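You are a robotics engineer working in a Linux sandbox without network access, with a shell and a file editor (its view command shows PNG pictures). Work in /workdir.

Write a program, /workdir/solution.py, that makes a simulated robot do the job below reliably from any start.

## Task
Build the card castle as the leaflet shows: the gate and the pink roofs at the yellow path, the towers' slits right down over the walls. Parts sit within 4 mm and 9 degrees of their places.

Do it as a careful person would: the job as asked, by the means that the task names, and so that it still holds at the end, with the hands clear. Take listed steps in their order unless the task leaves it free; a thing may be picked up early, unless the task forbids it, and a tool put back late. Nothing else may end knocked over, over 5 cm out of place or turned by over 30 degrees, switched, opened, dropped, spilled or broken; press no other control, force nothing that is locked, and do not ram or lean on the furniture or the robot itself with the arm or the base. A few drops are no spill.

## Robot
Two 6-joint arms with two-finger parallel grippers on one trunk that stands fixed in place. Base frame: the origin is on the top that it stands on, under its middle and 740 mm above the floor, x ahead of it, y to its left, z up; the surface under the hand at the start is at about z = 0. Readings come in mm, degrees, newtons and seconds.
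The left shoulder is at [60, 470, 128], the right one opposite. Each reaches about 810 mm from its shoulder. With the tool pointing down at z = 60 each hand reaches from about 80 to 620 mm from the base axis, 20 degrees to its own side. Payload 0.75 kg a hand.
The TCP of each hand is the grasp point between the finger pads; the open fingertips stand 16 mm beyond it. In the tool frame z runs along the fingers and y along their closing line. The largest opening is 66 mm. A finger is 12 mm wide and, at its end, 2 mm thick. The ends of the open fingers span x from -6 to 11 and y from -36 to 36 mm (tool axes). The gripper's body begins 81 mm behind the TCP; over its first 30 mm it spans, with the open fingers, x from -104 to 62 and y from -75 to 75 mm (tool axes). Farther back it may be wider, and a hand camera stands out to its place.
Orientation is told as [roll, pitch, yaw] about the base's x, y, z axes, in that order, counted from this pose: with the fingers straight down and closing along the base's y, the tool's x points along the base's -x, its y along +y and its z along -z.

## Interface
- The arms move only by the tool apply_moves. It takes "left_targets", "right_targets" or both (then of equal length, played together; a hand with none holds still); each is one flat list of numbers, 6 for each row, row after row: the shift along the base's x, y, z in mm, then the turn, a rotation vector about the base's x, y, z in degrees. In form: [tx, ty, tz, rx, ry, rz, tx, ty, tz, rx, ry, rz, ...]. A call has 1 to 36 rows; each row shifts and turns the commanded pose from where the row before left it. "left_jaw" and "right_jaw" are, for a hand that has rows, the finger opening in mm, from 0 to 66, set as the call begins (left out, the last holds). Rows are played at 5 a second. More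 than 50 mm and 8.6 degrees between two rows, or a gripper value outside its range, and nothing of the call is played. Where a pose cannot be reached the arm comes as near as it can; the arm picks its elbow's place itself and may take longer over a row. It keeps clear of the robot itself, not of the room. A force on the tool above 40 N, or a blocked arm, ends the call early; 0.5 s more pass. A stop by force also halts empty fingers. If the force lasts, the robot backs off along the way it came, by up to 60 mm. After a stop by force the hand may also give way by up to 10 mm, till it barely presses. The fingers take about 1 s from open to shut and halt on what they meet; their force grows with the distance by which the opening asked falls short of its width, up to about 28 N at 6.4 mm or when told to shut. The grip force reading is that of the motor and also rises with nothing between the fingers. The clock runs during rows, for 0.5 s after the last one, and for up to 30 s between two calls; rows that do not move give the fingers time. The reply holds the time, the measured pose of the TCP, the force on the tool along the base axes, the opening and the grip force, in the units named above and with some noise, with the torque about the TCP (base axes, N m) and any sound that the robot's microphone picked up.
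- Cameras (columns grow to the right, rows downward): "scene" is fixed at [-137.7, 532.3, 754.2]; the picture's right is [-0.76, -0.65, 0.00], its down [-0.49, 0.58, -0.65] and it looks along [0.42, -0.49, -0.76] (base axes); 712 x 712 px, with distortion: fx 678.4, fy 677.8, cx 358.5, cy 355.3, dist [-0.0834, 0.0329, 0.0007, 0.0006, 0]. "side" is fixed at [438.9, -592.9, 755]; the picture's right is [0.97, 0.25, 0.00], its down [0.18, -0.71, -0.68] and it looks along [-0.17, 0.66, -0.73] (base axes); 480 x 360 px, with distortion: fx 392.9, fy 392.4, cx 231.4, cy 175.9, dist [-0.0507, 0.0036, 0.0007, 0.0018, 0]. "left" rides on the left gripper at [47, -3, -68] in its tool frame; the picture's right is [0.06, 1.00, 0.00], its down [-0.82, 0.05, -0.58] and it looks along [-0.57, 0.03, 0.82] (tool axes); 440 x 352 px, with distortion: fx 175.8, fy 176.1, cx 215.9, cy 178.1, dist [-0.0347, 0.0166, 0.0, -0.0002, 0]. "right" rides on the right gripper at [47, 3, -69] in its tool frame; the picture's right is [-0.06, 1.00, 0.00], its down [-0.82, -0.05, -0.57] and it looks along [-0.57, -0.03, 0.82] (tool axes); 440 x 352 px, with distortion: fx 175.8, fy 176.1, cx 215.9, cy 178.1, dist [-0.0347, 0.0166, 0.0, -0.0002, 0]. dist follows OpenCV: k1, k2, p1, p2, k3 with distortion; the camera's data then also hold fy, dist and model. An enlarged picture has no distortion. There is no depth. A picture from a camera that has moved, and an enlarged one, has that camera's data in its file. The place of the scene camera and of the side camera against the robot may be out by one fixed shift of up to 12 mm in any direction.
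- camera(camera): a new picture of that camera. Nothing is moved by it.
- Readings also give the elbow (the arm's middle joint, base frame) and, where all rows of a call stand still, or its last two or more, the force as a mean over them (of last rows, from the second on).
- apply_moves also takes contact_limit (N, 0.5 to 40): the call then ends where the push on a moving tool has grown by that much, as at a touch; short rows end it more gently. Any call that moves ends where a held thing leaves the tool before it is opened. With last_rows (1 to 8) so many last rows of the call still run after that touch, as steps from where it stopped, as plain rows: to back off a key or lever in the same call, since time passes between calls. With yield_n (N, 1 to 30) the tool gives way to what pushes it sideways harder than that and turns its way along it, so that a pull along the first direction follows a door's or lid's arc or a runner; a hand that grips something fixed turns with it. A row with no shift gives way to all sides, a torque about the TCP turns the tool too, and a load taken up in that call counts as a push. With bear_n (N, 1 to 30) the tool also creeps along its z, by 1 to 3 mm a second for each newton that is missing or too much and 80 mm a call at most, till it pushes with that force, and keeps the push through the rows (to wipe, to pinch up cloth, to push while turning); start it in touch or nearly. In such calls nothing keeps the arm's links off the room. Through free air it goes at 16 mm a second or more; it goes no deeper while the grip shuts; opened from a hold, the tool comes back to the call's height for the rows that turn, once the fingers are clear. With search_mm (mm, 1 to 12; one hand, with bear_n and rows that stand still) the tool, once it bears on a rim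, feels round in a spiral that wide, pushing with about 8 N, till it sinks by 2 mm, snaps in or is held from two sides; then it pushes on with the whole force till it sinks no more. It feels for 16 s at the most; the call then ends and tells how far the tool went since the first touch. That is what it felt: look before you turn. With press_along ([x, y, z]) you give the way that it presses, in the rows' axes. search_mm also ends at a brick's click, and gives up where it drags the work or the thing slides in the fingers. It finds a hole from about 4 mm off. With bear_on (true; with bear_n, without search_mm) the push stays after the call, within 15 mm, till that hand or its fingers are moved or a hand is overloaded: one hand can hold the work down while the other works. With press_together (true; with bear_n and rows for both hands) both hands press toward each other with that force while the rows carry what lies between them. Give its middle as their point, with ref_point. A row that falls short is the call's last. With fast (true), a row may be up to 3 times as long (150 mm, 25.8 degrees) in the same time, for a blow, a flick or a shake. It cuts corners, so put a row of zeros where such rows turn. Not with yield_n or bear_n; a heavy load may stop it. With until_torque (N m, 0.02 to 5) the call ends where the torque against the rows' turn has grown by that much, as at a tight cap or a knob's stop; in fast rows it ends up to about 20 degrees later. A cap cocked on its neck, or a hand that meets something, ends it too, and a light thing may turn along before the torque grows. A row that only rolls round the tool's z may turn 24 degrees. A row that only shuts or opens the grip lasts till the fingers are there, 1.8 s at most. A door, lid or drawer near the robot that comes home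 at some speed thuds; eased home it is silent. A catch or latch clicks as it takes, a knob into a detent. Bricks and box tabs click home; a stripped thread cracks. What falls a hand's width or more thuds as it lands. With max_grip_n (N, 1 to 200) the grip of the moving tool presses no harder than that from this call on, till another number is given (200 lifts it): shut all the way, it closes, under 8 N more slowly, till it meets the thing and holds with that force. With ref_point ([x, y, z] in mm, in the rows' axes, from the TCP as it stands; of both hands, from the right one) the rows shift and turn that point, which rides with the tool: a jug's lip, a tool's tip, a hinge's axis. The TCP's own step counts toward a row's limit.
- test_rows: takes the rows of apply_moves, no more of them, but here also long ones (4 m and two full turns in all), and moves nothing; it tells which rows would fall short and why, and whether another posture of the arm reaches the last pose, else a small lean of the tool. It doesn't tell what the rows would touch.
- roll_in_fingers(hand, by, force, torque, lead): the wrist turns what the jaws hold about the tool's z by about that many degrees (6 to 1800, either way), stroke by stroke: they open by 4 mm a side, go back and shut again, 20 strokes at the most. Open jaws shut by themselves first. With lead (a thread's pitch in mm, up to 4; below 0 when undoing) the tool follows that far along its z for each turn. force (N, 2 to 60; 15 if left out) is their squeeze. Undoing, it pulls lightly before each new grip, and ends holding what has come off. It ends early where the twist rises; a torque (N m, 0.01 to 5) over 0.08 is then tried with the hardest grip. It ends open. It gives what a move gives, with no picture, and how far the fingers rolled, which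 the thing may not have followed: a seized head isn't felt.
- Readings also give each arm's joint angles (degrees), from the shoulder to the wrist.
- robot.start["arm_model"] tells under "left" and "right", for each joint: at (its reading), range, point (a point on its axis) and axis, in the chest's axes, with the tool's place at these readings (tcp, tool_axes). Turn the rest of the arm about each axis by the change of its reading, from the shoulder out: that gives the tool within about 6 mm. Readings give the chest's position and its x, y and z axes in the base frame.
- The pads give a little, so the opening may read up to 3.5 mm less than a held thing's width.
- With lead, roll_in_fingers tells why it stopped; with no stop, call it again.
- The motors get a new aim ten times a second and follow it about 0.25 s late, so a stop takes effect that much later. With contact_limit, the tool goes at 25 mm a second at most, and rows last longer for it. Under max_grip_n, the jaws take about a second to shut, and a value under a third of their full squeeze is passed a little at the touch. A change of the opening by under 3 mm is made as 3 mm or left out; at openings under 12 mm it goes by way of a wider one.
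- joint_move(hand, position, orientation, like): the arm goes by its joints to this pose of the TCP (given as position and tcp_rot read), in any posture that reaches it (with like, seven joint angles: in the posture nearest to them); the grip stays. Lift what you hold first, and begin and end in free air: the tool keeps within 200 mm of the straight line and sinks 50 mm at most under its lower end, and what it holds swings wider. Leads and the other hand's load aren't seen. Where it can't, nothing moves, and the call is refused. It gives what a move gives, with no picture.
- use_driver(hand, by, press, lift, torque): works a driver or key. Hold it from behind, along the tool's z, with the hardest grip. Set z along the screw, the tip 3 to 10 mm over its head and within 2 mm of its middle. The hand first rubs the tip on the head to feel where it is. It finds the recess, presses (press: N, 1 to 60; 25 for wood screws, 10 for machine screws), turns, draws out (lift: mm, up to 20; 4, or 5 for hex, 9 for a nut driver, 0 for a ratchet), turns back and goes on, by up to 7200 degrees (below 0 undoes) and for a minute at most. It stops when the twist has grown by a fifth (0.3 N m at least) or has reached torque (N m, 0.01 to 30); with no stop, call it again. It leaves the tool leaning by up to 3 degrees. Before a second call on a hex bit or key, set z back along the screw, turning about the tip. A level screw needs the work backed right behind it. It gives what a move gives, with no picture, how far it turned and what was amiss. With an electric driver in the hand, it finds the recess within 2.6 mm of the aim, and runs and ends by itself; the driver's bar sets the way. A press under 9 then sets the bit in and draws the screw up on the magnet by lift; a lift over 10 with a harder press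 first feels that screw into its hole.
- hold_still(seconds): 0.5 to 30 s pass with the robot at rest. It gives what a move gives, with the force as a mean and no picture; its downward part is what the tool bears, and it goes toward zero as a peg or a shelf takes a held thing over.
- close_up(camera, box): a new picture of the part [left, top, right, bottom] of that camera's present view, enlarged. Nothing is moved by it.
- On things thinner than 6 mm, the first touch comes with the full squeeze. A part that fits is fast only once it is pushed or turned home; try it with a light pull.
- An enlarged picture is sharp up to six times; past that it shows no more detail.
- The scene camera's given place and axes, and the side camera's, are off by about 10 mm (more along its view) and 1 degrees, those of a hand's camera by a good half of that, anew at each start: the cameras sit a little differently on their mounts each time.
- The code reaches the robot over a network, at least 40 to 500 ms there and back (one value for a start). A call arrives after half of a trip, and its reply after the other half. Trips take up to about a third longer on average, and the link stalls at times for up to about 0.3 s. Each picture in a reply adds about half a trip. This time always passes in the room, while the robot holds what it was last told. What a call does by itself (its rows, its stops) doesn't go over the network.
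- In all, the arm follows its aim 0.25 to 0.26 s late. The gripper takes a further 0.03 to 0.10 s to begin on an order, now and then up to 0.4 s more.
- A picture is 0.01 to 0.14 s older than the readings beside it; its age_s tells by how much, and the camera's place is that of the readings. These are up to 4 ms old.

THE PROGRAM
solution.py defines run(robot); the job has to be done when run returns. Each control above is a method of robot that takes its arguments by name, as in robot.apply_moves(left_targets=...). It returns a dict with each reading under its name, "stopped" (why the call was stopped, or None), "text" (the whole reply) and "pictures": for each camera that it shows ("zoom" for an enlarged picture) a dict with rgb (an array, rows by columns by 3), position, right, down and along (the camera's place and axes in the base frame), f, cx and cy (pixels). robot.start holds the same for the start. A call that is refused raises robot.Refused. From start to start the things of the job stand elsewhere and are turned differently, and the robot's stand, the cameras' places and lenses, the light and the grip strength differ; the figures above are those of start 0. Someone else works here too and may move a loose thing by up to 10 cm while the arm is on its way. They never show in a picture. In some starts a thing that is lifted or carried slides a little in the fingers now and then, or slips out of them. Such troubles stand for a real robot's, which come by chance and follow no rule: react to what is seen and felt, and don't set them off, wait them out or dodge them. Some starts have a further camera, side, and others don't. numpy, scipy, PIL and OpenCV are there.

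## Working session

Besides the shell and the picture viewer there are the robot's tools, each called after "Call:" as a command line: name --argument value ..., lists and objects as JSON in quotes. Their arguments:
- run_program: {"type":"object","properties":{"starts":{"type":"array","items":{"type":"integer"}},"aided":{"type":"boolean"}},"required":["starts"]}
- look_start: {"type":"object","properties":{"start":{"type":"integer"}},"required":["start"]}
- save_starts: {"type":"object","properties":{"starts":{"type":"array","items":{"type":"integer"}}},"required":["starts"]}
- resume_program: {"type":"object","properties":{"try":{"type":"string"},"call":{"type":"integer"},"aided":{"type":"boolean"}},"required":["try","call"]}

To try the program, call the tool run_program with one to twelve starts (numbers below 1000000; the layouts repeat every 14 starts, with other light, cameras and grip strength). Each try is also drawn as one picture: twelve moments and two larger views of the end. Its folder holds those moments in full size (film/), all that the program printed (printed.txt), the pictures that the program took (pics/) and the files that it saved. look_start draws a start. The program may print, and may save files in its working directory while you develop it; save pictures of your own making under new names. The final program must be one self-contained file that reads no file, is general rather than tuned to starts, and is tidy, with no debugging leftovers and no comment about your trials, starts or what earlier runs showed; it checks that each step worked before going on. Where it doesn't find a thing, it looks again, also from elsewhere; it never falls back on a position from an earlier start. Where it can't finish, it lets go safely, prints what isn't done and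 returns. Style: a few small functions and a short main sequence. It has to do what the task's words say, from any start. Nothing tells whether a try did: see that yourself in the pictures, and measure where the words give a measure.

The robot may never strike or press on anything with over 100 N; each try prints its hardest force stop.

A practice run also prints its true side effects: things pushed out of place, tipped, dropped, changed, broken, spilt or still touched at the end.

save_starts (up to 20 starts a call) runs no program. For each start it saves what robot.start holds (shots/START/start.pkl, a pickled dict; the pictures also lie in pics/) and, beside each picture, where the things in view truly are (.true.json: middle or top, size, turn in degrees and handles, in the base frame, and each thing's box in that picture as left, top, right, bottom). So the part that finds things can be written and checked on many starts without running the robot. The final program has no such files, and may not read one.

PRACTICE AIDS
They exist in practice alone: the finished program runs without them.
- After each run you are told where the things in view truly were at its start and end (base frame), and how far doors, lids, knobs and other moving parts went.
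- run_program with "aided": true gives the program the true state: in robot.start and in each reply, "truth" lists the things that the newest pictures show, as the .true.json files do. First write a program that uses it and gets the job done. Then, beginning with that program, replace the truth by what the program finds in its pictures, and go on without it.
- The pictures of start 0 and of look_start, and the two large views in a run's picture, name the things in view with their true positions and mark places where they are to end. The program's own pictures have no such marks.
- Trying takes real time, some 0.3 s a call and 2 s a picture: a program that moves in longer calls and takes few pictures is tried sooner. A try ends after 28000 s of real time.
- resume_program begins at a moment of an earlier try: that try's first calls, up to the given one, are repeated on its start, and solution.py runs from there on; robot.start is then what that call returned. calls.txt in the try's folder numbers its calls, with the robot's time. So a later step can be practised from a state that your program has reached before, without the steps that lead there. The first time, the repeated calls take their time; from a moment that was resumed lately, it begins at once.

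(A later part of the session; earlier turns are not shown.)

```bash
cd /workdir && sed -n 520,1010p /tmp/f.py
```

```text
    def joints(self):
        return joint_angles(self.side, self.read) + self.offsets

    @property
    def pose(self):
        return tool_pose(self.side, self.joints)

    def stance(self, x, y, z, turn, lean):
        """A tool pose as given for the left arm, mirrored for the right one."""
        return pointing([x, y * self.side, z], turn * self.side, lean)

    def leeway(self, poses):
        """By how many degrees the joints stay within their ranges at these poses."""
        q = (joint_angles(self.side, poses) - self.offsets) * self.mirror
        return np.minimum(q - WORKING_RANGES[0], WORKING_RANGES[1] - q).min(-1)

    def play(self, aims, jaw=None, **options):
        """Play rows that take the motors' aim through these joint angles."""
        rows = []
        for aim in aims:
            start = joint_angles(self.side, self.told)
            way = tool_pose(self.side, np.linspace(start, aim, 9))
            size = max(row_size(a, b) for a, b in zip(way, way[1:]))
            for T in tool_pose(self.side, np.linspace(start, aim, int(8 * size) + 2)[1:]):
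                rows.append(gap(self.told, T))
                self.told = T
        if jaw is not None:
            options[self.name + "_jaw"] = float(jaw)
        for first in range(0, len(rows), 36):
            options[self.name + "_targets"] = np.ravel(rows[first:first + 36]).tolist()
            reply = self.robot.apply_moves(**options)
            self.note(reply)
            if reply["stopped"] or "out of reach" in reply["text"]:
                self.start_over(reply)
                raise Trouble(reply["stopped"] or "out of reach")

    def follow(self, path, **options):
        """Move through joint angles, leading each joint by its friction in the way that it goes."""
        path = np.asarray(path)
        steps = np.diff(np.r_[[self.joints], path], axis=0)
        slack = joint_angles(self.side, self.told) + self.offsets - self.joints
        aims = []
        for joints, step in zip(path, steps):
            eager = np.clip(np.abs(step) / (0.25 * friction(joints)), 0, 1)
            slack = slack + eager * (self.sag + np.sign(step) * friction(joints) - slack)
            aims.append(np.clip((joints - self.offsets + slack) * self.mirror, *JOINT_ENDS) * self.mirror)
        before = self.joints
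        self.play(aims, **options)
        slack, lag, moved = aims[-1] + self.offsets - self.joints, friction(self.joints), self.joints - before
        steady = (np.abs(moved) > 0.1) & (steps * np.sign(moved) > -0.02).all(0)
        self.sag = np.clip(self.sag + steady * (slack - np.sign(moved) * lag - self.sag) / 2, slack - lag, slack + lag)

    def glide(self, goal, pace=12.0, **options):
        """Move the tool in a straight line, by pace mm a row."""
        start = self.pose
        step = gap(start, goal)
        count = int(max(np.linalg.norm(step[:3]), 4 * np.linalg.norm(step[3:])) / pace) + 1
        poses = np.array([nudged(start, step * (k + 1) / count) for k in range(count)])
        self.follow(joint_angles(self.side, poses), **options)

    def swing(self, goal, **options):
        """Move to a pose by the joints' shortest way."""
        self.follow([joint_angles(self.side, goal)] * 2, **options)

    def reaches(self, goal):
        """Whether the hand can come down to a pose without meeting the robot itself."""
        descent = joint_angles(self.side, np.array([shifted(goal, height * Z) for height in (70, 50, 30, 10, -2)]))
        approach = np.linspace(joint_angles(self.side, self.told), descent[0] - self.offsets, 12)
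        way = tool_pose(self.side, np.r_[approach, descent[1:] - self.offsets])
        rows = [gap(a, b) for a, b in zip(way, way[1:])]
        reply = self.robot.test_rows(**{self.name + "_targets": np.ravel(rows).tolist()})
        return not any(f" {row} (" in reply["text"] for row in range(12, 16))  # the last of those that fall short

    def set_jaw(self, opening, rows=5, **options):
        self.play([joint_angles(self.side, self.told)] * rows, jaw=opening, **options)

    def sight(self, pose):
        """The hand camera's lens at a pose of the tool."""
        self.camera.pose = pose @ self.mount
        return self.camera

    def look(self, at=None, span=None):
        """A picture of the hand camera; with a point and a span in mm, an enlarged one of that spot."""
        if at is None:
            picture = self.robot.camera(camera=self.name)["pictures"][self.name]
        else:
            whole = self.sight(self.pose)
            half = whole.size / whole.size[1] * whole.focal * span / 2 / np.linalg.norm(at - whole.eye)
            half = np.clip(half, whole.size / 12, whole.size / 2 - 1)
            middle = np.clip(whole.project(at), half, whole.size - 1 - half)
            box = np.r_[middle - half, middle + half].round().astype(int).tolist()
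            picture = self.robot.close_up(camera=self.name, box=box)["pictures"]["zoom"]
        view = View(picture, cast=self.cast)
        self.note_picture(view)
        view.arm, view.joints, view.close = self, joint_angles(self.side, self.read), at is not None
        view.pose, view.hand = self.pose @ self.mount, [(finger_model(self.opening, 0.8), self.pose)]
        return view


def row_size(A, B):
    """The step between two poses as a share of what one row may do."""
    step = gap(A, B)
    return max(np.linalg.norm(step[:3]) / 42, np.linalg.norm(step[3:]) / 7.5)


# ---------------------------------------------------------------- finding out where cameras and hands truly are

def calibrate_camera(arm):
    """Find the hand camera's place on the gripper from the outline of the fingertips; whether they were seen."""
    view, fingers = arm.look(apply(arm.pose, [0, 0, 12]), 110), finger_model(arm.opening)
    view.pose, view.hand = arm.told_mount, []
    view.colour[..., 1:] = 0
    light = view.colour[..., 0].copy()
    points, out = outline(view, fingers, np.eye(4))[:2]
    shifts = grid(np.arange(-18, 19, 1.5), np.arange(-15, 16, 1.5), np.arange(-27, 28, 1.5))
    pixels = view.project(points + shifts[:, None])
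    contrast = np.clip(view.sample(pixels + 5 * out, light) - view.sample(pixels - 5 * out, light), -0.6, 0.6)
    fit = max((fit_model([view], fingers, np.eye(4), [5, 5, 5, 0.5, 0.5, 0.5], reaches=(10, 6, 4, 3),
                         start=frame(at=shift)) for shift in shifts[np.argsort(-contrast.sum(1))[:6]]),
              key=lambda fit: fit.count)
    if fit.share > 0.8:
        arm.mount = inv(fit.pose) @ arm.told_mount
    return fit.share > 0.8


def calibrate_colours(arm, views):
    """Take the colour cast out of the arm's pictures, going by the table's grey, and see what its fingers hide."""
    colours = np.concatenate([view.colour[:150:4, ::4].reshape(-1, 3) for view in views])
    tints = colours[colours[:, 0] > 4.3, 1:]
    usual = np.median(tints, axis=0)
    for radius in (0.15, 0.1, 0.06, 0.04, 0.04, 0.04):
        usual = tints[np.linalg.norm(tints - usual, axis=1) < radius].mean(0)
    arm.cast = np.clip(usual - np.mean(PAINTS["table"][:2], axis=0), -0.16, 0.16)
    for view in views:
        view.colour[..., 1:] -= arm.cast
    bright = np.percentile([view.colour[1:-1, 1:-1, 0] for view in views], 85, axis=0) > 4.55
    arm.clear = cv2.erode(np.pad(bright.astype(np.float32), 1), np.ones((7, 7)))


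def find_base(view):
    """The base as one picture shows it, turned by some multiple of 90 degrees; None if it isn't seen."""
    cells = grid(np.arange(-40, 481, 4), np.arange(-320, 321, 4), [FLOOR])
    pixels = view.project(cells)
    green = view.sample(pixels, likeness(view.colour, "green")) * view.holds(pixels)
    green, best = green.reshape(131, 161).astype(np.float32), (0.0, None)
    square = grid(np.arange(-140, 141, 4), np.arange(-140, 141, 4), [0])
    for turn in range(0, 90, 3):
        ring = np.abs(square @ spin(2, turn)).max(1).reshape(71, 71)
        pattern = np.select([ring < 50, ring < 86, ring < 99, ring < 112], [-0.5, 0.3, 1, -0.8]).astype(np.float32)
        _, score, _, (column, row) = cv2.minMaxLoc(cv2.filter2D(green, -1, pattern, borderType=cv2.BORDER_CONSTANT))
        if score > best[0]:
            best = score, frame(turn * Z, cells[row * 161 + column] * [1, 1, 0])
    if best[0] < 200:
        return None
    fit = fit_model([view], BASE, best[1], [30, 30, 30, 8, 8, 8], reaches=(14, 10, 6, 4, 3))
    return fit if fit.share > 0.5 and fit.count > 120 else None


def calibrate_arms(arms, views):
    """Find the joints' offsets with which all pictures agree on one base, and return the base's pose."""
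    seen = [(view, fit) for view in views for fit in [find_base(view)] if fit]
    if len(seen) < 6:
        raise Trouble("the base isn't seen")
    first = min((fit.pose for _, fit in seen), key=lambda T: sum(np.abs(T - f.pose).sum() for _, f in seen))
    first = frame(heading(first[:, 0]) * Z, first[:3, 3] * [1, 1, 0])
    marks = []
    for view, fit in seen:
        quarters = np.round(wrap(heading(first[:, 0]) - heading(fit.pose[:, 0])) / 90)
        spread = 4 * np.linalg.inv(fit.firmness + 1e-4 * np.eye(6)) + np.diag([0.3, 0.3, 0.3, 0.1, 0.1, 0.1]) ** 2
        marks.append((view, fit.pose @ frame(90 * quarters * Z), np.linalg.cholesky(np.linalg.inv(spread)).T))
    mounts = [arm.mount for arm in arms]
    doubt = np.r_[[3] * 6 + [0.5] * 3 + [0.4] * 3, [3] * 6 + [0.5] * 3 + [0.4] * 3, 99, 99, 0.5, 99]

    def misfit(values):
        base = nudged(first, np.r_[values[24:27], 0, 0, values[27]])
        for arm, mount, own in zip(arms, mounts, values[:24].reshape(2, 12)):
            arm.offsets, arm.mount = own[:6], frame(own[9:], own[6:9]) @ mount
        misses = [weight @ gap(found, view.pose @ inv(camera_pose(view)) @ base) for view, found, weight in marks]
        return np.r_[np.concatenate(misses), values / doubt], base

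    values = least_squares(lambda values: misfit(values)[0], np.zeros(28), loss="soft_l1", max_nfev=25).x
    values = least_squares(lambda values: misfit(values)[0], values, loss="cauchy", f_scale=2, max_nfev=8).x
    misses, base = misfit(values)
    for view in views:
        view.pose = camera_pose(view)
        view.hand = [(view.hand[0][0], view.pose @ inv(view.arm.mount))]
    return path_first(base, views)


def camera_pose(view):
    return tool_pose(view.arm.side, view.joints + view.arm.offsets) @ view.arm.mount


def path_first(base, views):
    """The base's pose with -y toward its yellow path."""
    path = grid([-12, 0, 12], [-92, -85, -78], [FLOOR])
    turned = [base @ frame(90 * k * Z) for k in range(4)]
    return max(turned, key=lambda T: sum(likeness(v.sample(v.project(apply(T, path))), "yellow").sum() for v in views))


# ---------------------------------------------------------------- parts, grasps and free ways

class Pinches:
    """Ways to hold a part across one width: the tool's poses on it, their costs and their manners."""

    def __init__(self, width, opening, rows):
        self.width, self.opening = width, opening
        self.poses, self.costs, self.manners = (np.array(column) for column in zip(*rows))


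class Kind:
    """A kind of part: its shape, how it is held and put in, and the tilts at which it is let go and comes to rest."""

    def __init__(self, name, number, solids, paints, top, turns, rests, holds, lookalikes):
        self.name, self.number, self.solids, self.paints, self.top = name, number, solids, paints, top
        self.cloud, self.coarse = skin(solids), skin(solids, 12)
        self.hull = np.unique(ConvexHull(np.concatenate([s.corners for s in solids])).equations.round(4), axis=0)
        self.rests, self.holds, self.lookalikes = rests, holds, np.array(lookalikes)
        self.way_in, self.entry = (LONG_WAY, WALL_TOP) if name == "tower" else (SHORT_WAY, 8.2)
        self.alike = np.array([frame(turn * Z) for turn in turns])
        leans = (0, 4.4, -4.4, 8.8, -8.8) if name == "wall" else (0,)  # a slot leaves a wall that much play
        self.leans = np.array([frame(lean * X, 4.5 * Z) @ frame(at=-4.5 * Z) for lean in leans])


def pinches(point, depth, turns, leans, cost=0.0, manner="plain", roll=0):
    """Grasps at a point of a part, with their costs: best is a lean that shows the part to the hand camera."""
    return [(pointing(point, turn, 0) @ frame(roll * X) @ frame(lean * Y) @ frame(at=[-3.5, 0, -depth]),
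             cost + min(abs(lean + 22) / 22, 2.5) ** 2 + 4 * (lean > 5), manner) for turn in turns for lean in leans]


def merlon_pinches():
    """Grasps across two merlons. In the grazing ones, for a fallen wall, the fingertips end at its far face."""
    grasps = []
    for x, turn in itertools.product((0, -22, 22), (90, 270)):
        for lean in range(-45, 46, 5):
            point = x, 0, WALL_SHOULDER + 1.3 + 1.5 * abs(np.tan(np.radians(lean)))
            grasps += pinches(point, 16, [turn], [lean], 1.5 * (x != 0))
        for lean in [*range(-140, -30, 5), *range(35, 141, 5)]:
            cos, sin = np.cos(np.radians(lean)), abs(np.sin(np.radians(lean)))
            rise = sin * (3 / max(cos, 0.3) - 5) if cos > 0 else 5 * sin - 3 * cos / sin
            point = x, np.sign(lean * (turn - 180)) * (1.5 - 5 * abs(cos)), WALL_SHOULDER + 1.5 + rise
            grasps += pinches(point, 16, [turn], [lean], 4 + 1.5 * (x != 0) - 8 * min(cos, 0), "grazing")
    return Pinches(33, 39, grasps)


def end_pinches():
    """Grazing grasps across the height of a fallen wall, at either end."""
    grasps = []
    for x, face, lean in itertools.product((-48.5, 48.5), (-90, 90), range(-40, 41, 10)):
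        lying, rise = frame(face * X, [x, 0, 29.5]), 5 * abs(np.sin(np.radians(lean))) - 1.5
        grasps += [(lying @ pose, *rest) for pose, *rest in pinches(rise * Z, 16, (0, 180), [lean], 3, "grazing")]
    return Pinches(52, 66, grasps)


def tower_pinches():
    """Grasps near the top and, for a lying tower, from the side; it's bad if the camera looks down the tube."""
    sideways = [pinch for z in (65, 47, 30, 15) for lean in SIDEWAYS
                for pinch in pinches(z * Z, 12, ALL_ROUND, [lean], (65 - z) / 8 + 6 * (lean == -135))]
    return Pinches(44, 62, pinches(80 * Z, 12, ALL_ROUND, [*range(-60, 6, 5), 55, 60]) + sideways)


def band_pinches():
    """Grasps across a roof's band; some are a little askew, for where there is little room."""
    askew = [pinch for roll in (-8, 8) for pinch in pinches(14 * Z, 12, ALL_ROUND, range(-55, -24, 5), 1.5, roll=roll)]
    return Pinches(52, 62, pinches(13 * Z, 12, ALL_ROUND, [*range(-70, 71, 5), *SIDEWAYS]) + askew)


def cone_pinches():
    """Grasps on a roof's cone, which are no hold to lift it by; the lower they are, the less it tips."""
    return Pinches(38, 52, [pinch for z in (36, 41, 46)
                            for pinch in pinches(z * Z, 12, ALL_ROUND, range(-65, 1, 5), (z - 36) / 4, "dragging")])


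# The way in: heights above the seat, each with the share of the supports' offset that the part follows there.
# So a tower takes the tops of leaning walls into its slits and then sets them upright.
SHORT_WAY = [(height, 1) for height in (20, 16, 12, 8, 5, 2, 0)]
LONG_WAY = [*((height, 1) for height in (72, 67, 62, 58, 54, 51)), (48, 0.9), (44, 0.7), (40, 0.45), (35, 0.2),
            *((height, 0) for height in (27, 18, 10, 6, 3, 0))]
ALL_ROUND = range(0, 360, 10)
SIDEWAYS = [side * lean for side in (-1, 1) for lean in (75, 90, 105, 120, 135)]
WALL = Kind("wall", 4, wall_model(), ("lilac", "pale"), WALL_TOP, (0, 180),
            [(side * tilt, side * 90) for side in (-1, 1) for tilt in (90, 90, 90, 70, 110, 50, 130)], merlon_pinches(),
            [frame(at=by * X) @ flip for flip in (frame(180 * X, WALL_TOP * Z), np.eye(4))
             for by in (0, -11, 11, -22, 22)] + [frame(at=[along, 0, up]) for along in (0, -11, 11) for up in (-9, 9)])
TOWER = Kind("tower", 4, tower_model(), ("white", "hole", "purple"), TOWER_TOP, (0,), [(0, 0), (90, 90)],
             tower_pinches(), [frame(at=by * Z) for by in (-12, 12)])
BLUE, PINK = (Kind(paint + " roof", 2, roof_model(paint), (paint,), ROOF_TOP, ALL_ROUND,
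                   [(0, 0), (0, 0), (12, 0), (24, 0), (120, 120)], band_pinches(),
                   [frame(spin(2, turn) @ spin(0, tilt), 26 * Z) @ frame(at=-26 * Z)
                    for tilt in (120, 80, 40) for turn in range(0, 360, 60)])
              for paint in ("blue", "pink"))
KINDS = BLUE, PINK, WALL, TOWER
BY_THE_CONE, BY_THE_END = cone_pinches(), end_pinches()
TUBE = TOWER.solids[:5]  # a tower without its slits and windows

# Where the parts belong on the base: four slots, four corners and the corners' tops, each from the path round.
PLACES = [frame(90 * k * Z) @ frame(at=at) for at in ([0, -PITCH, FLOOR], [-PITCH, -PITCH, FLOOR],
          [-PITCH, -PITCH, FLOOR + TOWER_TOP - ROOF_PLUG]) for k in range(4)]
STEPS = {"gate": [0], "wall": [1, 2, 3], "tower": [4, 5, 6, 7], "blue roof": [10, 11], "pink roof": [8, 9]}


class Part:
    """A piece of the kit, and the place in the castle that it has been built into, if any."""

    def __init__(self, kind, pose):
        self.kind, self.pose, self.gate, self.place = kind, pose, False, None
        self.suspect = False  # whether trouble may have moved it
        self.moves = 0  # how often it has been moved
        self.darkness, self.sure = 0.0, True  # where a tower's side has looked dark; whether that settles its turn

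    @property
    def name(self):
        return "gate" if self.gate else self.kind.name

    @property
    def middle(self):
        return apply(self.pose, self.kind.top / 2 * Z)

    @property
    def tilt(self):
        return angle(self.pose[:3, 2], Z)

    @property
    def racked(self):
        return self.kind is WALL and self.place is None and self.tilt < 12 and self.pose[2, 3] < FLOOR


class Table:
    """All that is known to stand on the table."""

    BASE_CLOUD, LEAFLET_CLOUD, RACK_CLOUD = skin(BASE, 4), skin(LEAFLET, 8), skin(RACK, 4)
    ROBOT_CLOUD = skin([Solid("black", rings((56, 0), (56, 70)), traced=False),
                        Solid("black", np.r_[rings((42, 70)), rings((60, 450)) - 90 * X], traced=False)]
                       + [Solid("black", rings((r, 0), (r, z)) + shoulder(side) * [1, 1, 0], traced=False)
                          for side in (-1, 1) for r, z in ((113, 88), (65, 180))], 8)

    def __init__(self):
        self.base, self.leaflet, self.spots, self.parts, self.rack = None, None, None, [], []
        self.mishaps, self.refused = [], []  # poses of a hand at which something went wrong, or that it can't reach
        self.rng = np.random.default_rng(0)

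    def loose(self):
        return [part for part in self.parts if part.place is None]

    def built(self):
        return [part for part in self.parts if part.place is not None]

    def move_base(self, pose):
        for part in self.built():
            part.pose = pose @ inv(self.base) @ part.pose
        self.base = pose

    def work_left(self):
        """The leaflet's steps that aren't finished, each with its places that are still empty."""
        steps = [(name, [place for place in places if place not in [part.place for part in self.parts]])
                 for name, places in STEPS.items()]
        return [(name, places) for name, places in steps if places]

    def seats(self, kind, place):
        return self.base @ PLACES[place] @ kind.alike

    def is_seated(self, part, place):
        gaps = np.array([gap(seat, part.pose) for seat in self.seats(part.kind, place)])
        turn = np.linalg.norm(gaps[:, 3:], axis=1).min()
        return np.linalg.norm(gaps[0, :3]) < 3.3 and turn < (11 if part.kind is WALL else 7.5)

    def is_on_base(self, part):
        return np.abs(apply(inv(self.base) @ part.pose, part.kind.cloud)[:, :2]).max(1).min() < 95

    def of_kind(self, kind):
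        return [part for part in self.parts if part.kind is kind]

    def supports(self, place):
        """The built parts that the part for this place has to fit onto."""
        under = () if place < 4 else (place - 4, (place - 1) % 4) if place < 8 else (place - 4,)
        return [part for part in self.parts if part.place in under]

    def is_covered(self, part):
        return any(part in self.supports(other.place) for other in self.built())

    def slots(self):
        """The poses of the rack's slots, as remembered or else as the walls in them tell."""
        return self.rack or [frame(heading(part.pose[:, 0]) * Z, [*part.pose[:2, 3], BOARD])
                             for part in self.parts if part.racked and not self.is_on_base(part)]

    def obstacles(self, *ignored):
        things = [(part.pose, part.kind.cloud) for part in self.parts if part not in ignored]
        things += [(self.base, self.BASE_CLOUD), (np.eye(4), self.ROBOT_CLOUD), (self.leaflet, self.LEAFLET_CLOUD)]
        things += [(slot, self.RACK_CLOUD) for slot in self.rack]
        return cKDTree(np.concatenate([apply(*thing) for thing in things if thing[0] is not None]), balanced_tree=False)

    def scenery(self, but=None, base=True):
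        """What can hide a part or lie behind it in a picture."""
        parts = [(part.kind.solids, part.pose) for part in self.parts if part is not but]
        return parts + [(RACK, slot) for slot in self.slots()] + [(BASE, self.base)] * base


def clearance(obstacles, poses, balls):
    """For each pose, the least room between the balls and the obstacles, the table top or what may stand round it."""
    centres = balls[:, :3] @ np.swapaxes(poses[:, :3, :3], 1, 2) + poses[:, None, :3, 3]
    near = obstacles.query(centres, eps=0.1, distance_upper_bound=70)[0]
    unseen = np.maximum(600 - np.abs(centres[..., :2]).max(-1), centres[..., 2] - 130)
    return (np.min([near, unseen, centres[..., 2] - 2], axis=0) - balls[:, 3]).min(1)


def raised(poses, heights):
    """The poses at each of these heights above themselves."""
    return np.array([frame(at=height * Z) @ poses for height in heights])


def strain(arm, poses, rise):
    """A cost for working at these poses and up to rise mm above them; infinite where the arm can't."""
    leeway = arm.leeway(raised(poses, (0, rise))).min(0)
    stretch = np.clip(75 - joint_angles(arm.side, poses)[..., 2], 0, None)
    return np.where(leeway > 0.5, np.interp(leeway, [0, 4, 8, 14], [5, 1.6, 0.6, 0]) + (stretch / 30) ** 2, np.inf)


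def misgiving(table, pose):
    """A cost for a hand's pose that is much like one at which something went wrong, or one that the arm refused."""
    if any(np.linalg.norm(gap(pose, other)) < 8 for other in table.refused):
        return np.inf
    mishaps, refusals = (sum(np.exp(-np.square(gap(pose, other) / [40, 40, 120, 20, 20, 20]).sum()) for other in others)
                         for others in (table.mishaps, table.refused))
    return 2 * mishaps * (1 + mishaps) + 6 * refusals


def crowding(obstacles, poses, balls, grazing=False):
    """Costs for the hand's nearness to other things at these poses and on the way down to them."""
    way = raised(poses, (0, 20, 45, 70)).reshape(-1, 4, 4)
    room = clearance(obstacles, way, balls[balls[:, 2] < 5] if grazing else balls).reshape(4, -1).min(0)
    return np.where(room < 1, np.inf, np.clip(8 - room, 0, None) / 3)


def seating_costs(table, arm, part):
    """For each grasp, how awkward it is to put a part in at the easiest of the places that are left for it."""
    kind, obstacles = part.kind, table.obstacles(part)
    seats = np.concatenate([table.seats(kind, place)[:2] for place in dict(table.work_left())[part.name]])
    poses, balls = seats[:, None] @ kind.holds.poses, hand_balls(kind.holds.opening)
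    costs = strain(arm, poses, kind.entry + 20)
    costs[np.isfinite(costs)] += crowding(obstacles, poses[np.isfinite(costs)], balls)
    if len(kind.alike) > 2:  # it may go in turned any way
        leans = kind.holds.poses[:, 2, [0, 2]].round(3) @ [1, 1e3]
        return np.array([costs[:, leans == lean].min() for lean in leans])
    return costs.min(0)


def pick_costs(arm, holds, pose, extra=0.0):
    """For each grasp, how awkward it is to take a part that is at this pose."""
    picks = pose @ holds.poses
    askew = np.degrees(np.arcsin(np.clip(picks[:, 2, 1], -1, 1)))
    costs = np.where(picks[:, 2, 2] < -0.4, holds.costs + extra + (askew / 10) ** 2, np.inf)
    costs[np.isfinite(costs)] += strain(arm, picks[np.isfinite(costs)], 60)
    return costs


def move_costs(arm, part, holds, goals):
    """For each grasp and goal, how awkward it is to take the part there."""
    costs = np.full((len(holds.poses), len(goals)), np.inf)
    for number, cost in enumerate(pick_costs(arm, holds, part.pose)):
        if np.isfinite(cost):
            costs[number] = cost + strain(arm, goals @ holds.poses[number], part.kind.entry + 20)
    return costs


class Move:
    """A plan for one arm to take a part with a grasp to a goal, which may be a place in the castle."""

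    def __init__(self, cost, arm, part, holds, number, goal):
        self.cost, self.arm, self.part, self.goal, self.place = cost, arm, part, goal, None
        self.holds, self.grasp, self.manner = holds, holds.poses[number], holds.manners[number]


def plan_move(table, arms, part, goals, extra=0.0, holds=None):
    """The least awkward way to take the part to one of the goals without touching anything else, or None."""
    holds, obstacles, known = holds or part.kind.holds, table.obstacles(part), {}
    balls = hand_balls(holds.opening)

    def crowded(pose, number):
        tool, grazing = pose @ holds.poses[number], holds.manners[number] == "grazing"
        key = (tool.round(2) + 0.0).tobytes()
        if key not in known:
            known[key] = crowding(obstacles, tool, balls, grazing)[0] + misgiving(table, tool)
        return known[key]

    costs = np.concatenate([move_costs(arm, part, holds, goals) + extra for arm in arms])
    best = Move(np.inf, None, part, holds, 0, None)
    for row in np.argsort(costs.min(1)):
        if costs[row].min() >= best.cost - 0.3:
            break
        side, number = divmod(row, len(holds.poses))
        with_pick = costs[row] + crowded(part.pose, number)
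```

```bash
cd /workdir && sed -n 1010,1490p /tmp/f.py
```

```text
        with_pick = costs[row] + crowded(part.pose, number)
        for column in np.argsort(with_pick)[:40]:
            if with_pick[column] >= best.cost - 0.1:
                break
            cost = with_pick[column] + crowded(goals[column], number)
            if cost < best.cost:
                best = Move(cost, arms[side], part, holds, number, goals[column])
    return best if best.arm else None


def easiest_goal(table, arm, goals, extra):
    """The number of the goal to which the arm can best take the part as it sits in the fingers, or None."""
    kind, poses, obstacles = arm.part.kind, goals @ inv(arm.held), table.obstacles(arm.part)
    costs = (strain(arm, poses, kind.entry + 20)
             + crowding(obstacles, poses, hand_balls(arm.holds.opening - 4), kind is WALL)
             + [np.linalg.norm(gap(arm.pose, pose)[3:]) / 200 + misgiving(table, pose) for pose in poses] + extra)
    return costs.argmin() if np.isfinite(costs).any() else None


def easiest_seat(table, arm, planned):
    """A place for the held part, best the planned one, and its seat on the base; at need a wall goes in leaning."""
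    kind = arm.part.kind
    choices = [(place, PLACES[place] @ turn @ lean, 6 * (place != planned) + angle(lean[:3, 2], Z))
               for place in dict(table.work_left())[arm.part.name] for turn in kind.alike for lean in kind.leans]
    places, seats, extra = zip(*choices)
    best = easiest_goal(table, arm, table.base @ np.array(seats), np.array(extra))
    if best is None:
        raise Trouble(f"the {arm.part.name} sits badly in the fingers")
    return places[best], seats[best]


def stood_on(spots, kind, turned):
    """Poses in which a part, turned so, touches the ground with its middle over each of the spots."""
    return np.array([frame(R, spot - R[:, 2] * [1, 1, 0] * kind.top / 2 - (kind.coarse @ R[2]).min() * Z)
                     for R, spot in zip(turned, spots)])


def settled(kind, pose):
    """The pose to which a part tips over its lowest point when it is let go."""
    tilt, points = angle(pose[:3, 2], Z), apply(pose, kind.coarse)
    end = min(np.abs(kind.rests)[:, 1], key=lambda end: abs(end - tilt))
    pivot = frame(at=points[points[:, 2].argmin()])
    return pivot @ frame(unit(np.cross(Z, pose[:3, 2])) * (end - tilt)) @ inv(pivot) @ pose


def resting_poses(table, arms, part, count=480):
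    """Poses in which a part can be let go out of the way, and how awkward it is to build it in from there."""
    kind, rng, obstacles = part.kind, table.rng, table.obstacles(part)
    room = obstacles.query(table.spots + [[20 * Z], [70 * Z]])[0].min(0)
    chosen = rng.choice(np.flatnonzero(room >= min(70 if kind is WALL else 48, np.percentile(room, 80))), count)
    (tilts, ends), turns = rng.choice(kind.rests, count).T, spin(2, rng.uniform(0, 360, count))
    rolls = spin(2, rng.normal(90 - heading(part.pose[2]), 8, count) * (kind is not WALL))  # they keep the same side up
    as_it_is = np.arange(count) < count / 6
    turned = np.where(as_it_is[:, None, None], turns @ part.pose[:3, :3], turns @ spin(0, tilts) @ rolls)
    poses, at_rest = (stood_on(table.spots[chosen], kind, R) for R in (turned, turns @ spin(0, ends) @ rolls))
    upending = np.where((kind.holds.poses[:, 2, 2] < -0.55) & (kind is not WALL), 6, np.inf)  # standing it up first
    seating = {arm: np.minimum(seating_costs(table, arm, part), upending) for arm in arms}
    onward = [[pick_costs(arm, kind.holds, pose, seating[arm]).min() for pose in at_rest] for arm in arms]
    balls = np.insert(kind.coarse, 3, 0, axis=1)
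    spare = np.min([clearance(obstacles, lifted, balls) for lifted in raised(poses, (20, 50, 80))], axis=0)
    costs = np.minimum(np.min(onward, axis=0), 20) + (np.abs(ends) - np.abs(ends).min() + np.abs(tilts - ends)) / 8
    costs = np.where(as_it_is, 36, costs) + np.clip(85 - room[chosen], 0, None) / 10
    return poses, np.where(spare > 14, costs, np.inf)


def plan_aside(table, arms, part):
    """A plan to put a part where it is out of the way and easy to take, or None."""
    if part.moves > 5:
        return None
    goals, costs = resting_poses(table, arms, part)
    moves = [plan_move(table, arms, part, goals, costs, holds)
             for holds in [part.kind.holds] + [BY_THE_END] * (part.kind is WALL)]
    return next(iter(cheapest(moves)), None)


def plan_drag(table, arms, part):
    """A plan to draw a standing roof along by its cone to where its band is easier to take, or None."""
    if part.kind not in (BLUE, PINK) or part.tilt > 8 or part.moves > 5 or table.is_on_base(part):
        return None
    obstacles, holds = table.obstacles(part), part.kind.holds

    def onward(goal):
        costs = np.min([pick_costs(arm, holds, goal) for arm in arms], axis=0)
        best = np.argsort(costs)[:40]
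        crowded = crowding(obstacles, goal @ holds.poses[best], hand_balls(holds.opening))
        return (costs[best] + np.minimum(2 * crowded, 30)).min()

    steps = np.array([spin(2, turn) @ X * far for turn in range(-90, 91, 15) for far in (25, 40, 55)])
    room = obstacles.query(apply(part.pose, 14 * Z) + np.multiply.outer([0.25, 0.5, 0.75, 1], steps))[0] - ROOF_RADIUS
    goals = np.array([shifted(part.pose, step + Z) for step in steps])
    costs = [onward(goal) if free else np.inf for goal, free in zip(goals, room.min(0) > 4)]
    return plan_move(table, arms, part, goals, costs + np.clip(30 - room[-1], 0, None) / 8, BY_THE_CONE)


def plan_building(table, arms, parts, places):
    """The easiest move in the best pairing of parts and places, or None."""
    moves = {(part, place): plan_move(table, arms, part, table.seats(part.kind, place))
             for part in parts for place in places}
    costs = {pair: move.cost if move else 30 for pair, move in moves.items()}
    pairings = [list(zip(parts, order)) for order in itertools.permutations(places, len(parts))]
    pairing = min(pairings, key=lambda pairs: sum(costs[pair] for pair in pairs))
    part, place = min(pairing, key=costs.get)
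    if costs[part, place] < 30:
        moves[part, place].place = place
        return moves[part, place]


def cheapest(moves, limit=np.inf):
    """Of some plans, those that cost less than the limit, in the order of their costs."""
    return sorted((move for move in moves if move and move.cost < limit), key=lambda move: move.cost)


def possible_moves(table, arms, name, places):
    """Plans for a step's next move, from the most to the least wanted; None for each that can't be made."""
    parts = [part for part in table.loose() if part.name == name]
    ready = [part for part in parts if part.sure or part.moves > 1]
    for part in filter(table.is_on_base, table.loose()):
        if part in ready:
            yield plan_building(table, arms, [part], places)
        yield plan_aside(table, arms, part)
    building = plan_building(table, arms, ready, places) if ready else None
    if building and building.cost > 11:
        yield from cheapest([plan_drag(table, arms, building.part)], building.cost + 5)
    yield building
    asides = [plan(table, arms, part) for part in parts for plan in (plan_aside, plan_drag) if not part.racked]
    yield from cheapest(asides, 32)
    for part, other in sorted(itertools.product(parts, table.loose()),
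                              key=lambda pair: np.linalg.norm(pair[0].middle - pair[1].middle)):
        near = 0 < np.linalg.norm(part.middle - other.middle) < 150
        if near and other.kind is not WALL and other.moves < 2:
            yield plan_aside(table, arms, other)
    yield from cheapest(asides)
    if name == "gate" and parts and table.work_left()[1][0] == "wall":  # a wall may be in its way
        yield from possible_moves(table, arms, *table.work_left()[1])
    for part in table.built() * bool(parts):  # the other arm may take it on and so make an easier place free
        if part.name == name and part.moves < 2 and not table.is_covered(part):
            yield plan_building(table, arms, [part], places)


def plan_route(arm, goal, obstacles, balls):
    """Joint angles that lead up, across and down to the goal; the shortest such way with room to spare."""
    hub = joint_angles(arm.side, arm.stance(270, 250, 290, -90, 0))
    heights = np.arange(0, 221, 20)
    legs = []
    for end in (arm.pose, goal):
        poses = raised(end, heights)
        room, leeway = clearance(obstacles, poses, balls), arm.leeway(poses)
        fine = (room > min(room[0], 4) - 2) & (leeway > min(leeway[0], 0) - 0.2)
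        legs.append(joint_angles(arm.side, poses[:np.r_[fine, False].argmin()]))
    best = -np.inf, None
    for via in ([], [hub]):
        for up, down in sorted(itertools.product(*(range(0, len(leg), 2) for leg in legs)), key=sum):
            corners = [legs[0][up], *via, legs[1][down]]
            if via:
                corners[1] = np.r_[hub[:5], (corners[0][5] + corners[2][5]) / 2]
            across = np.concatenate([np.linspace(a, b, int(np.abs(a - b).max() / 3) + 2)
                                     for a, b in zip(corners, corners[1:])])
            room = clearance(obstacles, tool_pose(arm.side, across), balls).min()
            if room > best[0]:
                best = room, [*legs[0][1:up + 1], *corners, corners[-1], *legs[1][:down][::-1]]
            if room > 18:
                return best[1]
    return best[1] if best[0] > 3 else None


# ---------------------------------------------------------------- finding everything on the table

class Votes:
    """For points in the room over the table, how well all pictures agree that a kind of part is there."""

    CELL, LOW, SHAPE = 6.0, np.array([-138.0, -498, -6]), np.array([108, 167, 31])

    def __init__(self, views, known):
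        cells = (grid(*map(np.arange, self.SHAPE)) * self.CELL + self.LOW).astype(np.float32)
        channels = [kind.paints for kind in KINDS] + [("table",), ("wood",)]
        sums = np.zeros((len(cells), len(channels) + 2), np.float32)
        for view in (view for view in views if not view.close):
            like = {paint: likeness(view.colour, paint) for paint in PAINTS}
            *layers, ground, solid = (np.max([like[paint] for paint in paints], axis=0) for paints in
                                      channels + [("table", "wood", "green"), ("white", "lilac", "hole")])
            layers += [cv2.erode(ground * (1 - solid), np.ones((2, 2))), np.ones_like(ground)]
            ahead = np.flatnonzero(unit(cells - np.float32(view.eye)) @ np.float32(view.pose[:3, 2]) > 0.5)
            column, row = np.clip(view.project(cells[ahead]).round().astype(int), 0, view.size - 1).T
            telling = view.arm.clear.copy()
            for part in known:
                corners = apply(part.pose, part.kind.coarse)
                if ((corners - view.eye) @ view.pose[:3, 2]).min() > 20:
                    cv2.fillConvexPoly(telling, cv2.convexHull(view.project(corners).round().astype(np.int32)), 0)
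            sums[ahead] += (np.dstack(layers) * telling[..., None])[row, column]
        *shares, empty = (sums[:, :-1] / (sums[:, -1:] + 1)).T.reshape(-1, *self.SHAPE)
        self.shares = {kind: share * np.exp(-6 * empty) for kind, share in zip(KINDS, shares)}
        unseen = 0.5 / (sums[:, -1] + 1).reshape(self.SHAPE)
        self.grounds = {level: (share + unseen)[..., level] for level, share in ((1, shares[-2]), (2, shares[-1]))}
        self.cells = cells.reshape(*self.SHAPE, 3)

    def flat_spots(self):
        """Points with bare table or board all round them."""
        disc = cv2.getStructuringElement(cv2.MORPH_ELLIPSE, (11, 11))
        return np.concatenate([self.cells[:, :, level][cv2.erode(share, disc, borderValue=0) > 0.4]
                               for level, share in self.grounds.items()])

    def at(self, kind, points):
        index = np.moveaxis((points - self.LOW) / self.CELL, -1, 0)
        return map_coordinates(self.shares[kind], index, order=1, mode="nearest")

    def erase(self, kind, pose, margin):
        """Take back the votes in and round a part."""
        near = np.linalg.norm(self.cells - pose[:3, 3], axis=-1) < 120
        self.shares[kind][near] *= outside(kind.hull, apply(inv(pose), self.cells[near])) > margin

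    def scattered(self, kind, upright, rng, count=6000):
        """Random poses, standing or fallen, whose middles lie where the votes stand out."""
        share, (x, _, z) = self.shares[kind].astype(float), np.moveaxis(self.cells, -1, 0)
        salience = np.clip(gaussian_filter(share, 1.2) - gaussian_filter(share, 5), 1e-6, None) ** 2
        level = np.abs(z - 7 - kind.top / 2) < 7 if upright else np.interp(z, [-6, 0, 45, 60, 120], [0, 1, 1, 0.1, 0])
        salience *= level * (np.abs(x - 175) < 250)
        tilts = rng.choice([0] if upright else [20, 45, 70, 90, 90, 90, 90, 120], count)
        poses = np.tile(np.eye(4), (count, 1, 1))
        poses[:, :3, :3] = spin(2, rng.uniform(0, 360, count)) @ spin(0, tilts) @ spin(2, rng.normal(0, 10, count))
        poses[:, :3, 3] = rng.choice(self.cells.reshape(-1, 3), count, p=salience.ravel() / salience.sum())
        poses[:, 2, 3] = BOARD + 1 + kind.top / 2 if upright else poses[:, 2, 3]
        return poses @ frame(at=-kind.top / 2 * Z)

    def search(self, kind, probes, poses, freedom, rng):
        """By random steps from some poses, the one at which a shape stands out best."""
        inner, outer, outward = probes
        middle = inner.mean(0)
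        for size in np.geomspace(1, 0.15, 12):
            within, without = (poses[:, None, :3, 3] + points @ np.swapaxes(poses[:, :3, :3], 1, 2)
                               for points in (inner, outer))
            beside = np.clip(1.1 - np.abs(poses[:, 2, :3] @ outward.T - 0.15) / 0.7, 0.001, 1)  # votes blur up and down
            merits = ((self.at(kind, within) * (within[..., 2] > -2)).mean(1)
                      - (self.at(kind, without) * beside).sum(1) / beside.sum(1))
            order = np.argsort(-merits)[:400]
            middles = within[order].mean(1)
            betters = np.triu(np.linalg.norm(middles[:, None] - middles, axis=2) < 40).sum(0)
            best = poses[order[betters < 4][:20]]
            poses = np.tile(best, (16, 1, 1))
            steps = rng.normal(0, size, (len(poses), 6)) * freedom * (np.arange(len(poses)) >= len(best))[:, None]
            poses[:, :3, 3] += poses[:, :3, :3] @ middle + steps[:, :3]
            poses[:, :3, :3] = Rotation.from_rotvec(steps[:, 3:], degrees=True).as_matrix() @ poses[:, :3, :3]
            poses[:, :3, 3] -= poses[:, :3, :3] @ middle
        return best[0]


def probes_of(kind, rng, count=65):
    """Points just inside a part, points a little way outside it, and the outward direction at those."""
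    points = rng.uniform(kind.cloud.min(0) - 12, kind.cloud.max(0) + 12, (8000, 3))
    clouds = points, points[::-1] * [1, kind is not WALL, 1]
    inner, outer = (np.concatenate([some[np.abs(outside(kind.hull, some) - height) < 3.3][:count] for some in clouds])
                    for height in (-3, 7))
    return inner, outer, kind.hull[(outer @ kind.hull[:, :3].T + kind.hull[:, 3]).argmax(1), :3]


def views_of(views, point, count=6):
    """The views that show a point largest."""
    def shows(view):
        pixels = view.project(point + 25 * np.r_[np.eye(3), -np.eye(3)])
        clear = view.holds(pixels) if view.close else view.sample(pixels, view.arm.clear)
        return (point - view.eye) @ view.pose[:3, 2] > 0 and clear.mean() > 0.8

    return sorted(filter(shows, views), key=lambda view: np.linalg.norm(point - view.eye) / view.focal[0])[:count]


def find_leaflet(views, votes, rng):
    """The pose of the leaflet, as a thing to keep clear of: a white slope with green in its pictures."""
    inner = grid([16, 30], np.arange(-200, 201, 20), [12])
    outer = np.r_[grid([-8], np.arange(-200, 201, 20), [12]), grid(np.arange(16, 40, 4), [-226, 226], [12, 18])]

    def rough(turns):
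        poses = np.array([frame(turn * Z) @ frame(at=[far, aside, 0]) for turn, far, aside in
                          grid(turns, np.arange(50, 480, 10), np.arange(-200, 201, 25))])
        return votes.search(TOWER, (inner, outer, 0 * outer), poses, [5, 15, 0, 0, 0, 1.5], rng)

    def green(pose):
        near, points = views_of(views, pose[:3, 3], 12), apply(pose, Table.LEAFLET_CLOUD)
        return sum((likeness(view.sample(view.project(points)), "green") > 0.5)
                   @ view.sample(view.project(points), view.arm.clear) / len(near) for view in near)

    poses = [rough(ahead + turn + np.array([-3, 0, 3])) for ahead in (0, 180) for turn in range(-27, 28, 9)]
    poses, best = sorted((pose for pose in poses if green(pose) > 3), key=green, reverse=True), Fit(None)
    for aside, pose in itertools.product((0, -35, 35, -70, 70, -105, 105), poses):
        guess, near = pose @ frame(at=aside * Y), views_of(views, pose[:3, 3], 12)
        best = max(best, fit_model(near, LEAFLET, guess, [10, 20, 1, 0.5, 0.5, 4], reaches=(14, 8, 4)), key=Fit.merit)
        if best.share > 0.62:
            break
    return best.pose


def resting_spots(table, arms, spots):
    """Of some bare spots, those in easy reach that are surely on the table, but not in the walls' rack."""
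    things = table.obstacles().data
    things = things[things[:, 2] < 20, :2]
    spots = spots[((spots[:, :2] > things.min(0) + 40) & (spots[:, :2] < things.max(0) - 40)).all(1)]
    for wall in table.of_kind(WALL):
        spots = spots[(np.abs(apply(inv(wall.pose), spots)[:, :2]) > [70, 45]).any(1)]
    hands = np.array([frame(TOOL_DOWN, spot + 40 * Z) for spot in spots])
    return spots[np.max([arm.leeway(hands) for arm in arms], axis=0) > 2]


def find_slits(table, views, tower):
    """Turn the tower's pose about its axis, or end over end, till slits and windows lie where it has looked dark."""
    turns, heights = np.meshgrid(np.arange(0, 360, 3), np.arange(5.5, 90, 4), indexing="ij")
    outward, scenery = spin(2, turns)[..., 0], table.scenery(but=tower)
    marks = (((np.abs(wrap(turns)) < 4) | (np.abs(turns - 90) < 4)) & (heights < SLIT_TOP)
             | (np.abs(turns - 225) < 13) & (np.abs(np.abs(heights - 55) - 17) < 8))
    fresh = np.zeros(turns.shape)
    for view in views:
        pose = fit_model([view], TUBE, tower.pose, [2, 2, 2, 1, 1, 1], scenery, (4, 3)).pose
        points = apply(pose, TOWER_RADIUS * outward + heights[..., None] * Z)
        rays, pixels = unit(points - view.eye), view.project(points)
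        first = cast_rays([(TUBE, pose), *scenery, *view.hand], view.eye, rays.reshape(-1, 3))[0].reshape(turns.shape)
        facing = -(unit(rays @ pose[:3, :3] * [1, 1, 0.6]) * outward).sum(-1)
        seen = (first == 0) & view.holds(pixels) & (facing > 0.3)
        light = view.sample(pixels)[..., 0] * seen
        dark = np.ma.array(np.sort(light, axis=1)[:, -4:-3] - light, mask=~seen)
        dark = np.clip((dark - np.ma.median(dark, axis=0)).filled(0), 0, 0.6)
        dark = np.max([0.8 * np.roll(dark, 1, 0), dark, 0.8 * np.roll(dark, -1, 0)], axis=0)
        weight = seen * (seen.sum(1, keepdims=True) > 11) * np.minimum(facing / 0.3 - 1, 1)
        fresh += (dark - 0.2) * weight * (1 if view.close else 0.5)
    both = np.array([tower.darkness + 0 * fresh, fresh])
    choices = {(step, way): np.roll(both, -step - (way < 0), 1)[:, ::way, ::way]
               for step in range(len(turns)) for way in (1, -1)}
    scores = {key: maps[:, marks].sum() for key, maps in choices.items()}
    step, way = max(scores, key=scores.get)
    rival = max(score for (s, w), score in scores.items() if w != way or abs(wrap(3 * (s - step))) > 20)
    tower.sure, (old, fresh) = scores[step, way] > rival + 6, choices[step, way]
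    fine = max(range(-8, 9), key=lambda k: np.roll(np.maximum(fresh, 0) + 0.15 * old, -k, 0)[marks].sum())
    tower.darkness = old + np.roll(fresh, -fine, 0)
    over = np.eye(4) if way > 0 else frame(180 * X, TOWER_TOP * Z)
    tower.pose = tower.pose @ frame(3 * step * Z) @ over @ frame(3 * fine * Z)


def search_fit(table, views, solids, part, doubt):
    """Fit a part from its rough pose and, till that is convincing, from poses in which it would look much the same."""
    def merit(fit):
        return fit.merit() * (0.5 if overlaps(table, Part(part.kind, fit.pose), part) else 1)

    scenery, changes = table.scenery(but=part), part.kind.lookalikes
    reaches = (16, 8, 4) if views and views[0].close else (10, 6, 4)
    best = fit_model(views, solids, part.pose, doubt, scenery, reaches)
    for change in changes if best.share > 0.2 and (best.share < 0.75 or part.kind is WALL) else []:
        if doubt[3] > 3 or change[2, 3] == 0:
            best = max(best, fit_model(views, solids, best.pose @ change, doubt, scenery, reaches[1:]), key=merit)
    for change in changes[table.rng.choice(len(changes), 20)]:
        if doubt[3] > 3 and 0.3 < best.share < 0.75:
            start = nudged(best.pose @ change, table.rng.normal(0, doubt / 2))
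            best = max(best, fit_model(views, solids, start, doubt, scenery, reaches), key=merit)
    return best


def confirm(table, views, part, doubt):
    """Correct a part's pose from pictures; the fit."""
    kind, scenery, rough = part.kind, table.scenery(but=part), TUBE if part.kind is TOWER else part.kind.solids
    fit = search_fit(table, views, rough, part, doubt)
    for view in views:
        if view.close:  # it shows more than the arm knows of its own pose
            view.move(fit.pose @ inv(fit_model([view], rough, fit.pose, [2, 2, 2, 0.5, 0.5, 0.5], scenery).pose))
    part.pose = fit.pose
    if fit.share > 0.25 and kind is TOWER:
        find_slits(table, views, part)
    fit = fit_model(views, kind.solids, part.pose, doubt, scenery, (6, 4, 3))
    part.pose = fit.pose
    return fit


def is_same(part, other):
    """Whether two parts of a kind are really one."""
    across = np.abs(apply(inv(part.pose) @ other.pose, other.kind.coarse)[:, 1]).mean()
    apart = np.linalg.norm(part.middle - other.middle)
    return part.kind is other.kind and (apart < 50 and across < 6 if part.kind is WALL else apart < 15)


def overlaps(table, part, but=None):
    """Whether a part would reach into the table top, the base or another part."""
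    points, others = apply(part.pose, part.kind.coarse), [other for other in table.parts if other is not but]
    hulls = [(other.kind.hull, other.pose, 11 if other.kind is TOWER else 5) for other in others]  # towers are hollow
    hulls.append((BASE[0].planes, table.base, 5))
    return (points[:, 2].min() < -7 or any(is_same(other, part) for other in others)
            or any((outside(hull, apply(inv(pose), points)) < -deep).mean() > 0.03 for hull, pose, deep in hulls))


def guesses_for(table, votes, kind):
    """Rough poses, one by one, at which a missing part may be: standing ones first, then those that lie anyhow."""
    share, rng, tried = votes.shares[kind], table.rng, []
    for name, places in table.work_left()[:1]:
        if table.spots is not None and name.replace("gate", "wall") == kind.name:
            yield from (table.base @ PLACES[place] @ lean for place in places for lean in kind.leans)
    for upright, tries in ((True, 3 + kind.number), (False, 12)):
        votes.shares[kind] = share.copy()
        for _ in range(tries):
            for part in table.parts:
                if kind is WALL and part.racked and part not in tried:
                    tried.append(part)
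                    yield from (part.pose @ frame(at=side * RACK_PITCH * Y) for side in (-1, 1))
                if part.kind is kind:
                    votes.erase(kind, part.pose, 15)
            freedom = [6, 6, 0, 0, 0, 10] if upright else [6, 6, 6, 10, 10, 10]
            pose = votes.search(kind, probes_of(kind, rng), votes.scattered(kind, upright, rng), freedom, rng)
            yield pose
            votes.erase(kind, pose, 0)
    for wall, side, tilt in itertools.product(table.of_kind(WALL) * (kind is WALL), (-1, 1), (15, 25, 38, 55)):
        if wall.tilt < 12:  # leaning against another wall
            yield wall.pose @ frame(side * tilt * X, side * (3 + 60 * np.sin(np.radians(tilt))) * Y)


def find_parts(table, views, votes, enough=0.58, phantoms=()):
    """Add the parts that the table lacks, as far as the pictures show them; those that need a closer look."""
    possible, doubtful = outside(BASE[0].planes, apply(inv(table.base), votes.cells)) > 4, []
    if table.leaflet is not None:
        cells = apply(inv(table.leaflet), votes.cells)
        possible &= (cells[..., 0] < 0.47 * cells[..., 2]) | (np.abs(cells[..., 1]) > 230)
    for kind in KINDS:
        votes.shares[kind] *= possible
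        for pose in guesses_for(table, votes, kind) if len(table.of_kind(kind)) < kind.number else []:
            part = Part(kind, pose)
            if any(is_same(other, part) for other in table.parts):
                continue
            doubt = [10, 10, 1, 1.5, 1.5, 15] if kind is WALL and part.tilt < 10 else [10, 10, 10, 15, 15, 15]
            fit = confirm(table, views_of(views, part.middle), part, np.array(doubt))
            good = (fit.share > (0.48 if part.racked else enough) and fit.count > 60 and not overlaps(table, part)
                    and not any(np.linalg.norm(gap(other.pose, part.pose)) < 7 for other in phantoms))
            if good:
                table.parts.append(part)
                faint = fit.share < (0.6 if part.racked else 0.7)
                if faint or kind is TOWER or part.tilt > 30 or table.is_on_base(part):
                    doubtful.append(part)
                if len(table.of_kind(kind)) == kind.number:
                    break
    return doubtful


def door_darkness(table, views, wall):
    """By how much the wall's faces are darker where a gate has its door than to the sides of that."""
    points, lights = apply(wall.pose, grid([-30, -7, 7, 30], [0], [18, 22, 26])), []
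    for view in views_of(views, wall.middle, 10):
        scene = [(WALL.solids, wall.pose), *table.scenery(but=wall)]
        number = cast_rays(scene, view.eye, unit(points - view.eye))[0].reshape(4, 3)
        light = view.sample(view.project(points))[:, 0].reshape(4, 3)
        if abs(unit(wall.middle - view.eye) @ wall.pose[:3, 1]) > 0.15:
            lights += list(([1, -1, -1, 1] @ light / 2)[np.isin(number, (0, 1)).all(0)])
    return np.median(lights) if lights else 0.0


# ---------------------------------------------------------------- moving about and looking closely

PARKED = 325, 280, 280, -122, -27  # a stance: x, y, z, turn and lean


def bulk(arm):
    """Balls that cover the hand and what it holds."""
    held = [np.insert(apply(arm.held, arm.part.kind.coarse), 3, 3.0, axis=1)] if arm.part else []
    return np.concatenate([hand_balls(arm.opening), *held])


def travel(table, arm, goal, **options):
    """Move the hand, with the part that it holds, to the goal by a free way."""
    route = plan_route(arm, goal, table.obstacles(arm.part), bulk(arm))
    if route is None:
        table.mishaps.append(goal)
        raise Trouble("there is no free way")
    arm.follow(route, **options)


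def park(table, arms, but=None):
    """Take the open hands out of the way, to where their cameras see the castle from two corners."""
    for arm in sorted(arms, key=lambda arm: arm.pose[1, 3] * arm.side):
        goal = arm.stance(*PARKED)
        if arm is not but and np.linalg.norm(gap(arm.pose, goal)[:3]) > 30:
            travel(table, arm, goal, jaw=66)


def refit(table, views, part, doubt, guesses=None, reaches=(14, 8, 4, 3), enough=0.5):
    """Correct a part's pose from pictures, trying guesses till a fit is convincing; whether it was seen."""
    scenery, fit = table.scenery(but=part), Fit(part.pose)
    for guess in [part.pose] if guesses is None else guesses:
        fit = max(fit, fit_model(views, part.kind.solids, guess, doubt, scenery, reaches), key=Fit.merit)
        if fit.share > 0.82:
            break
    seen = fit.share > enough and fit.count > 30
    if seen:
```

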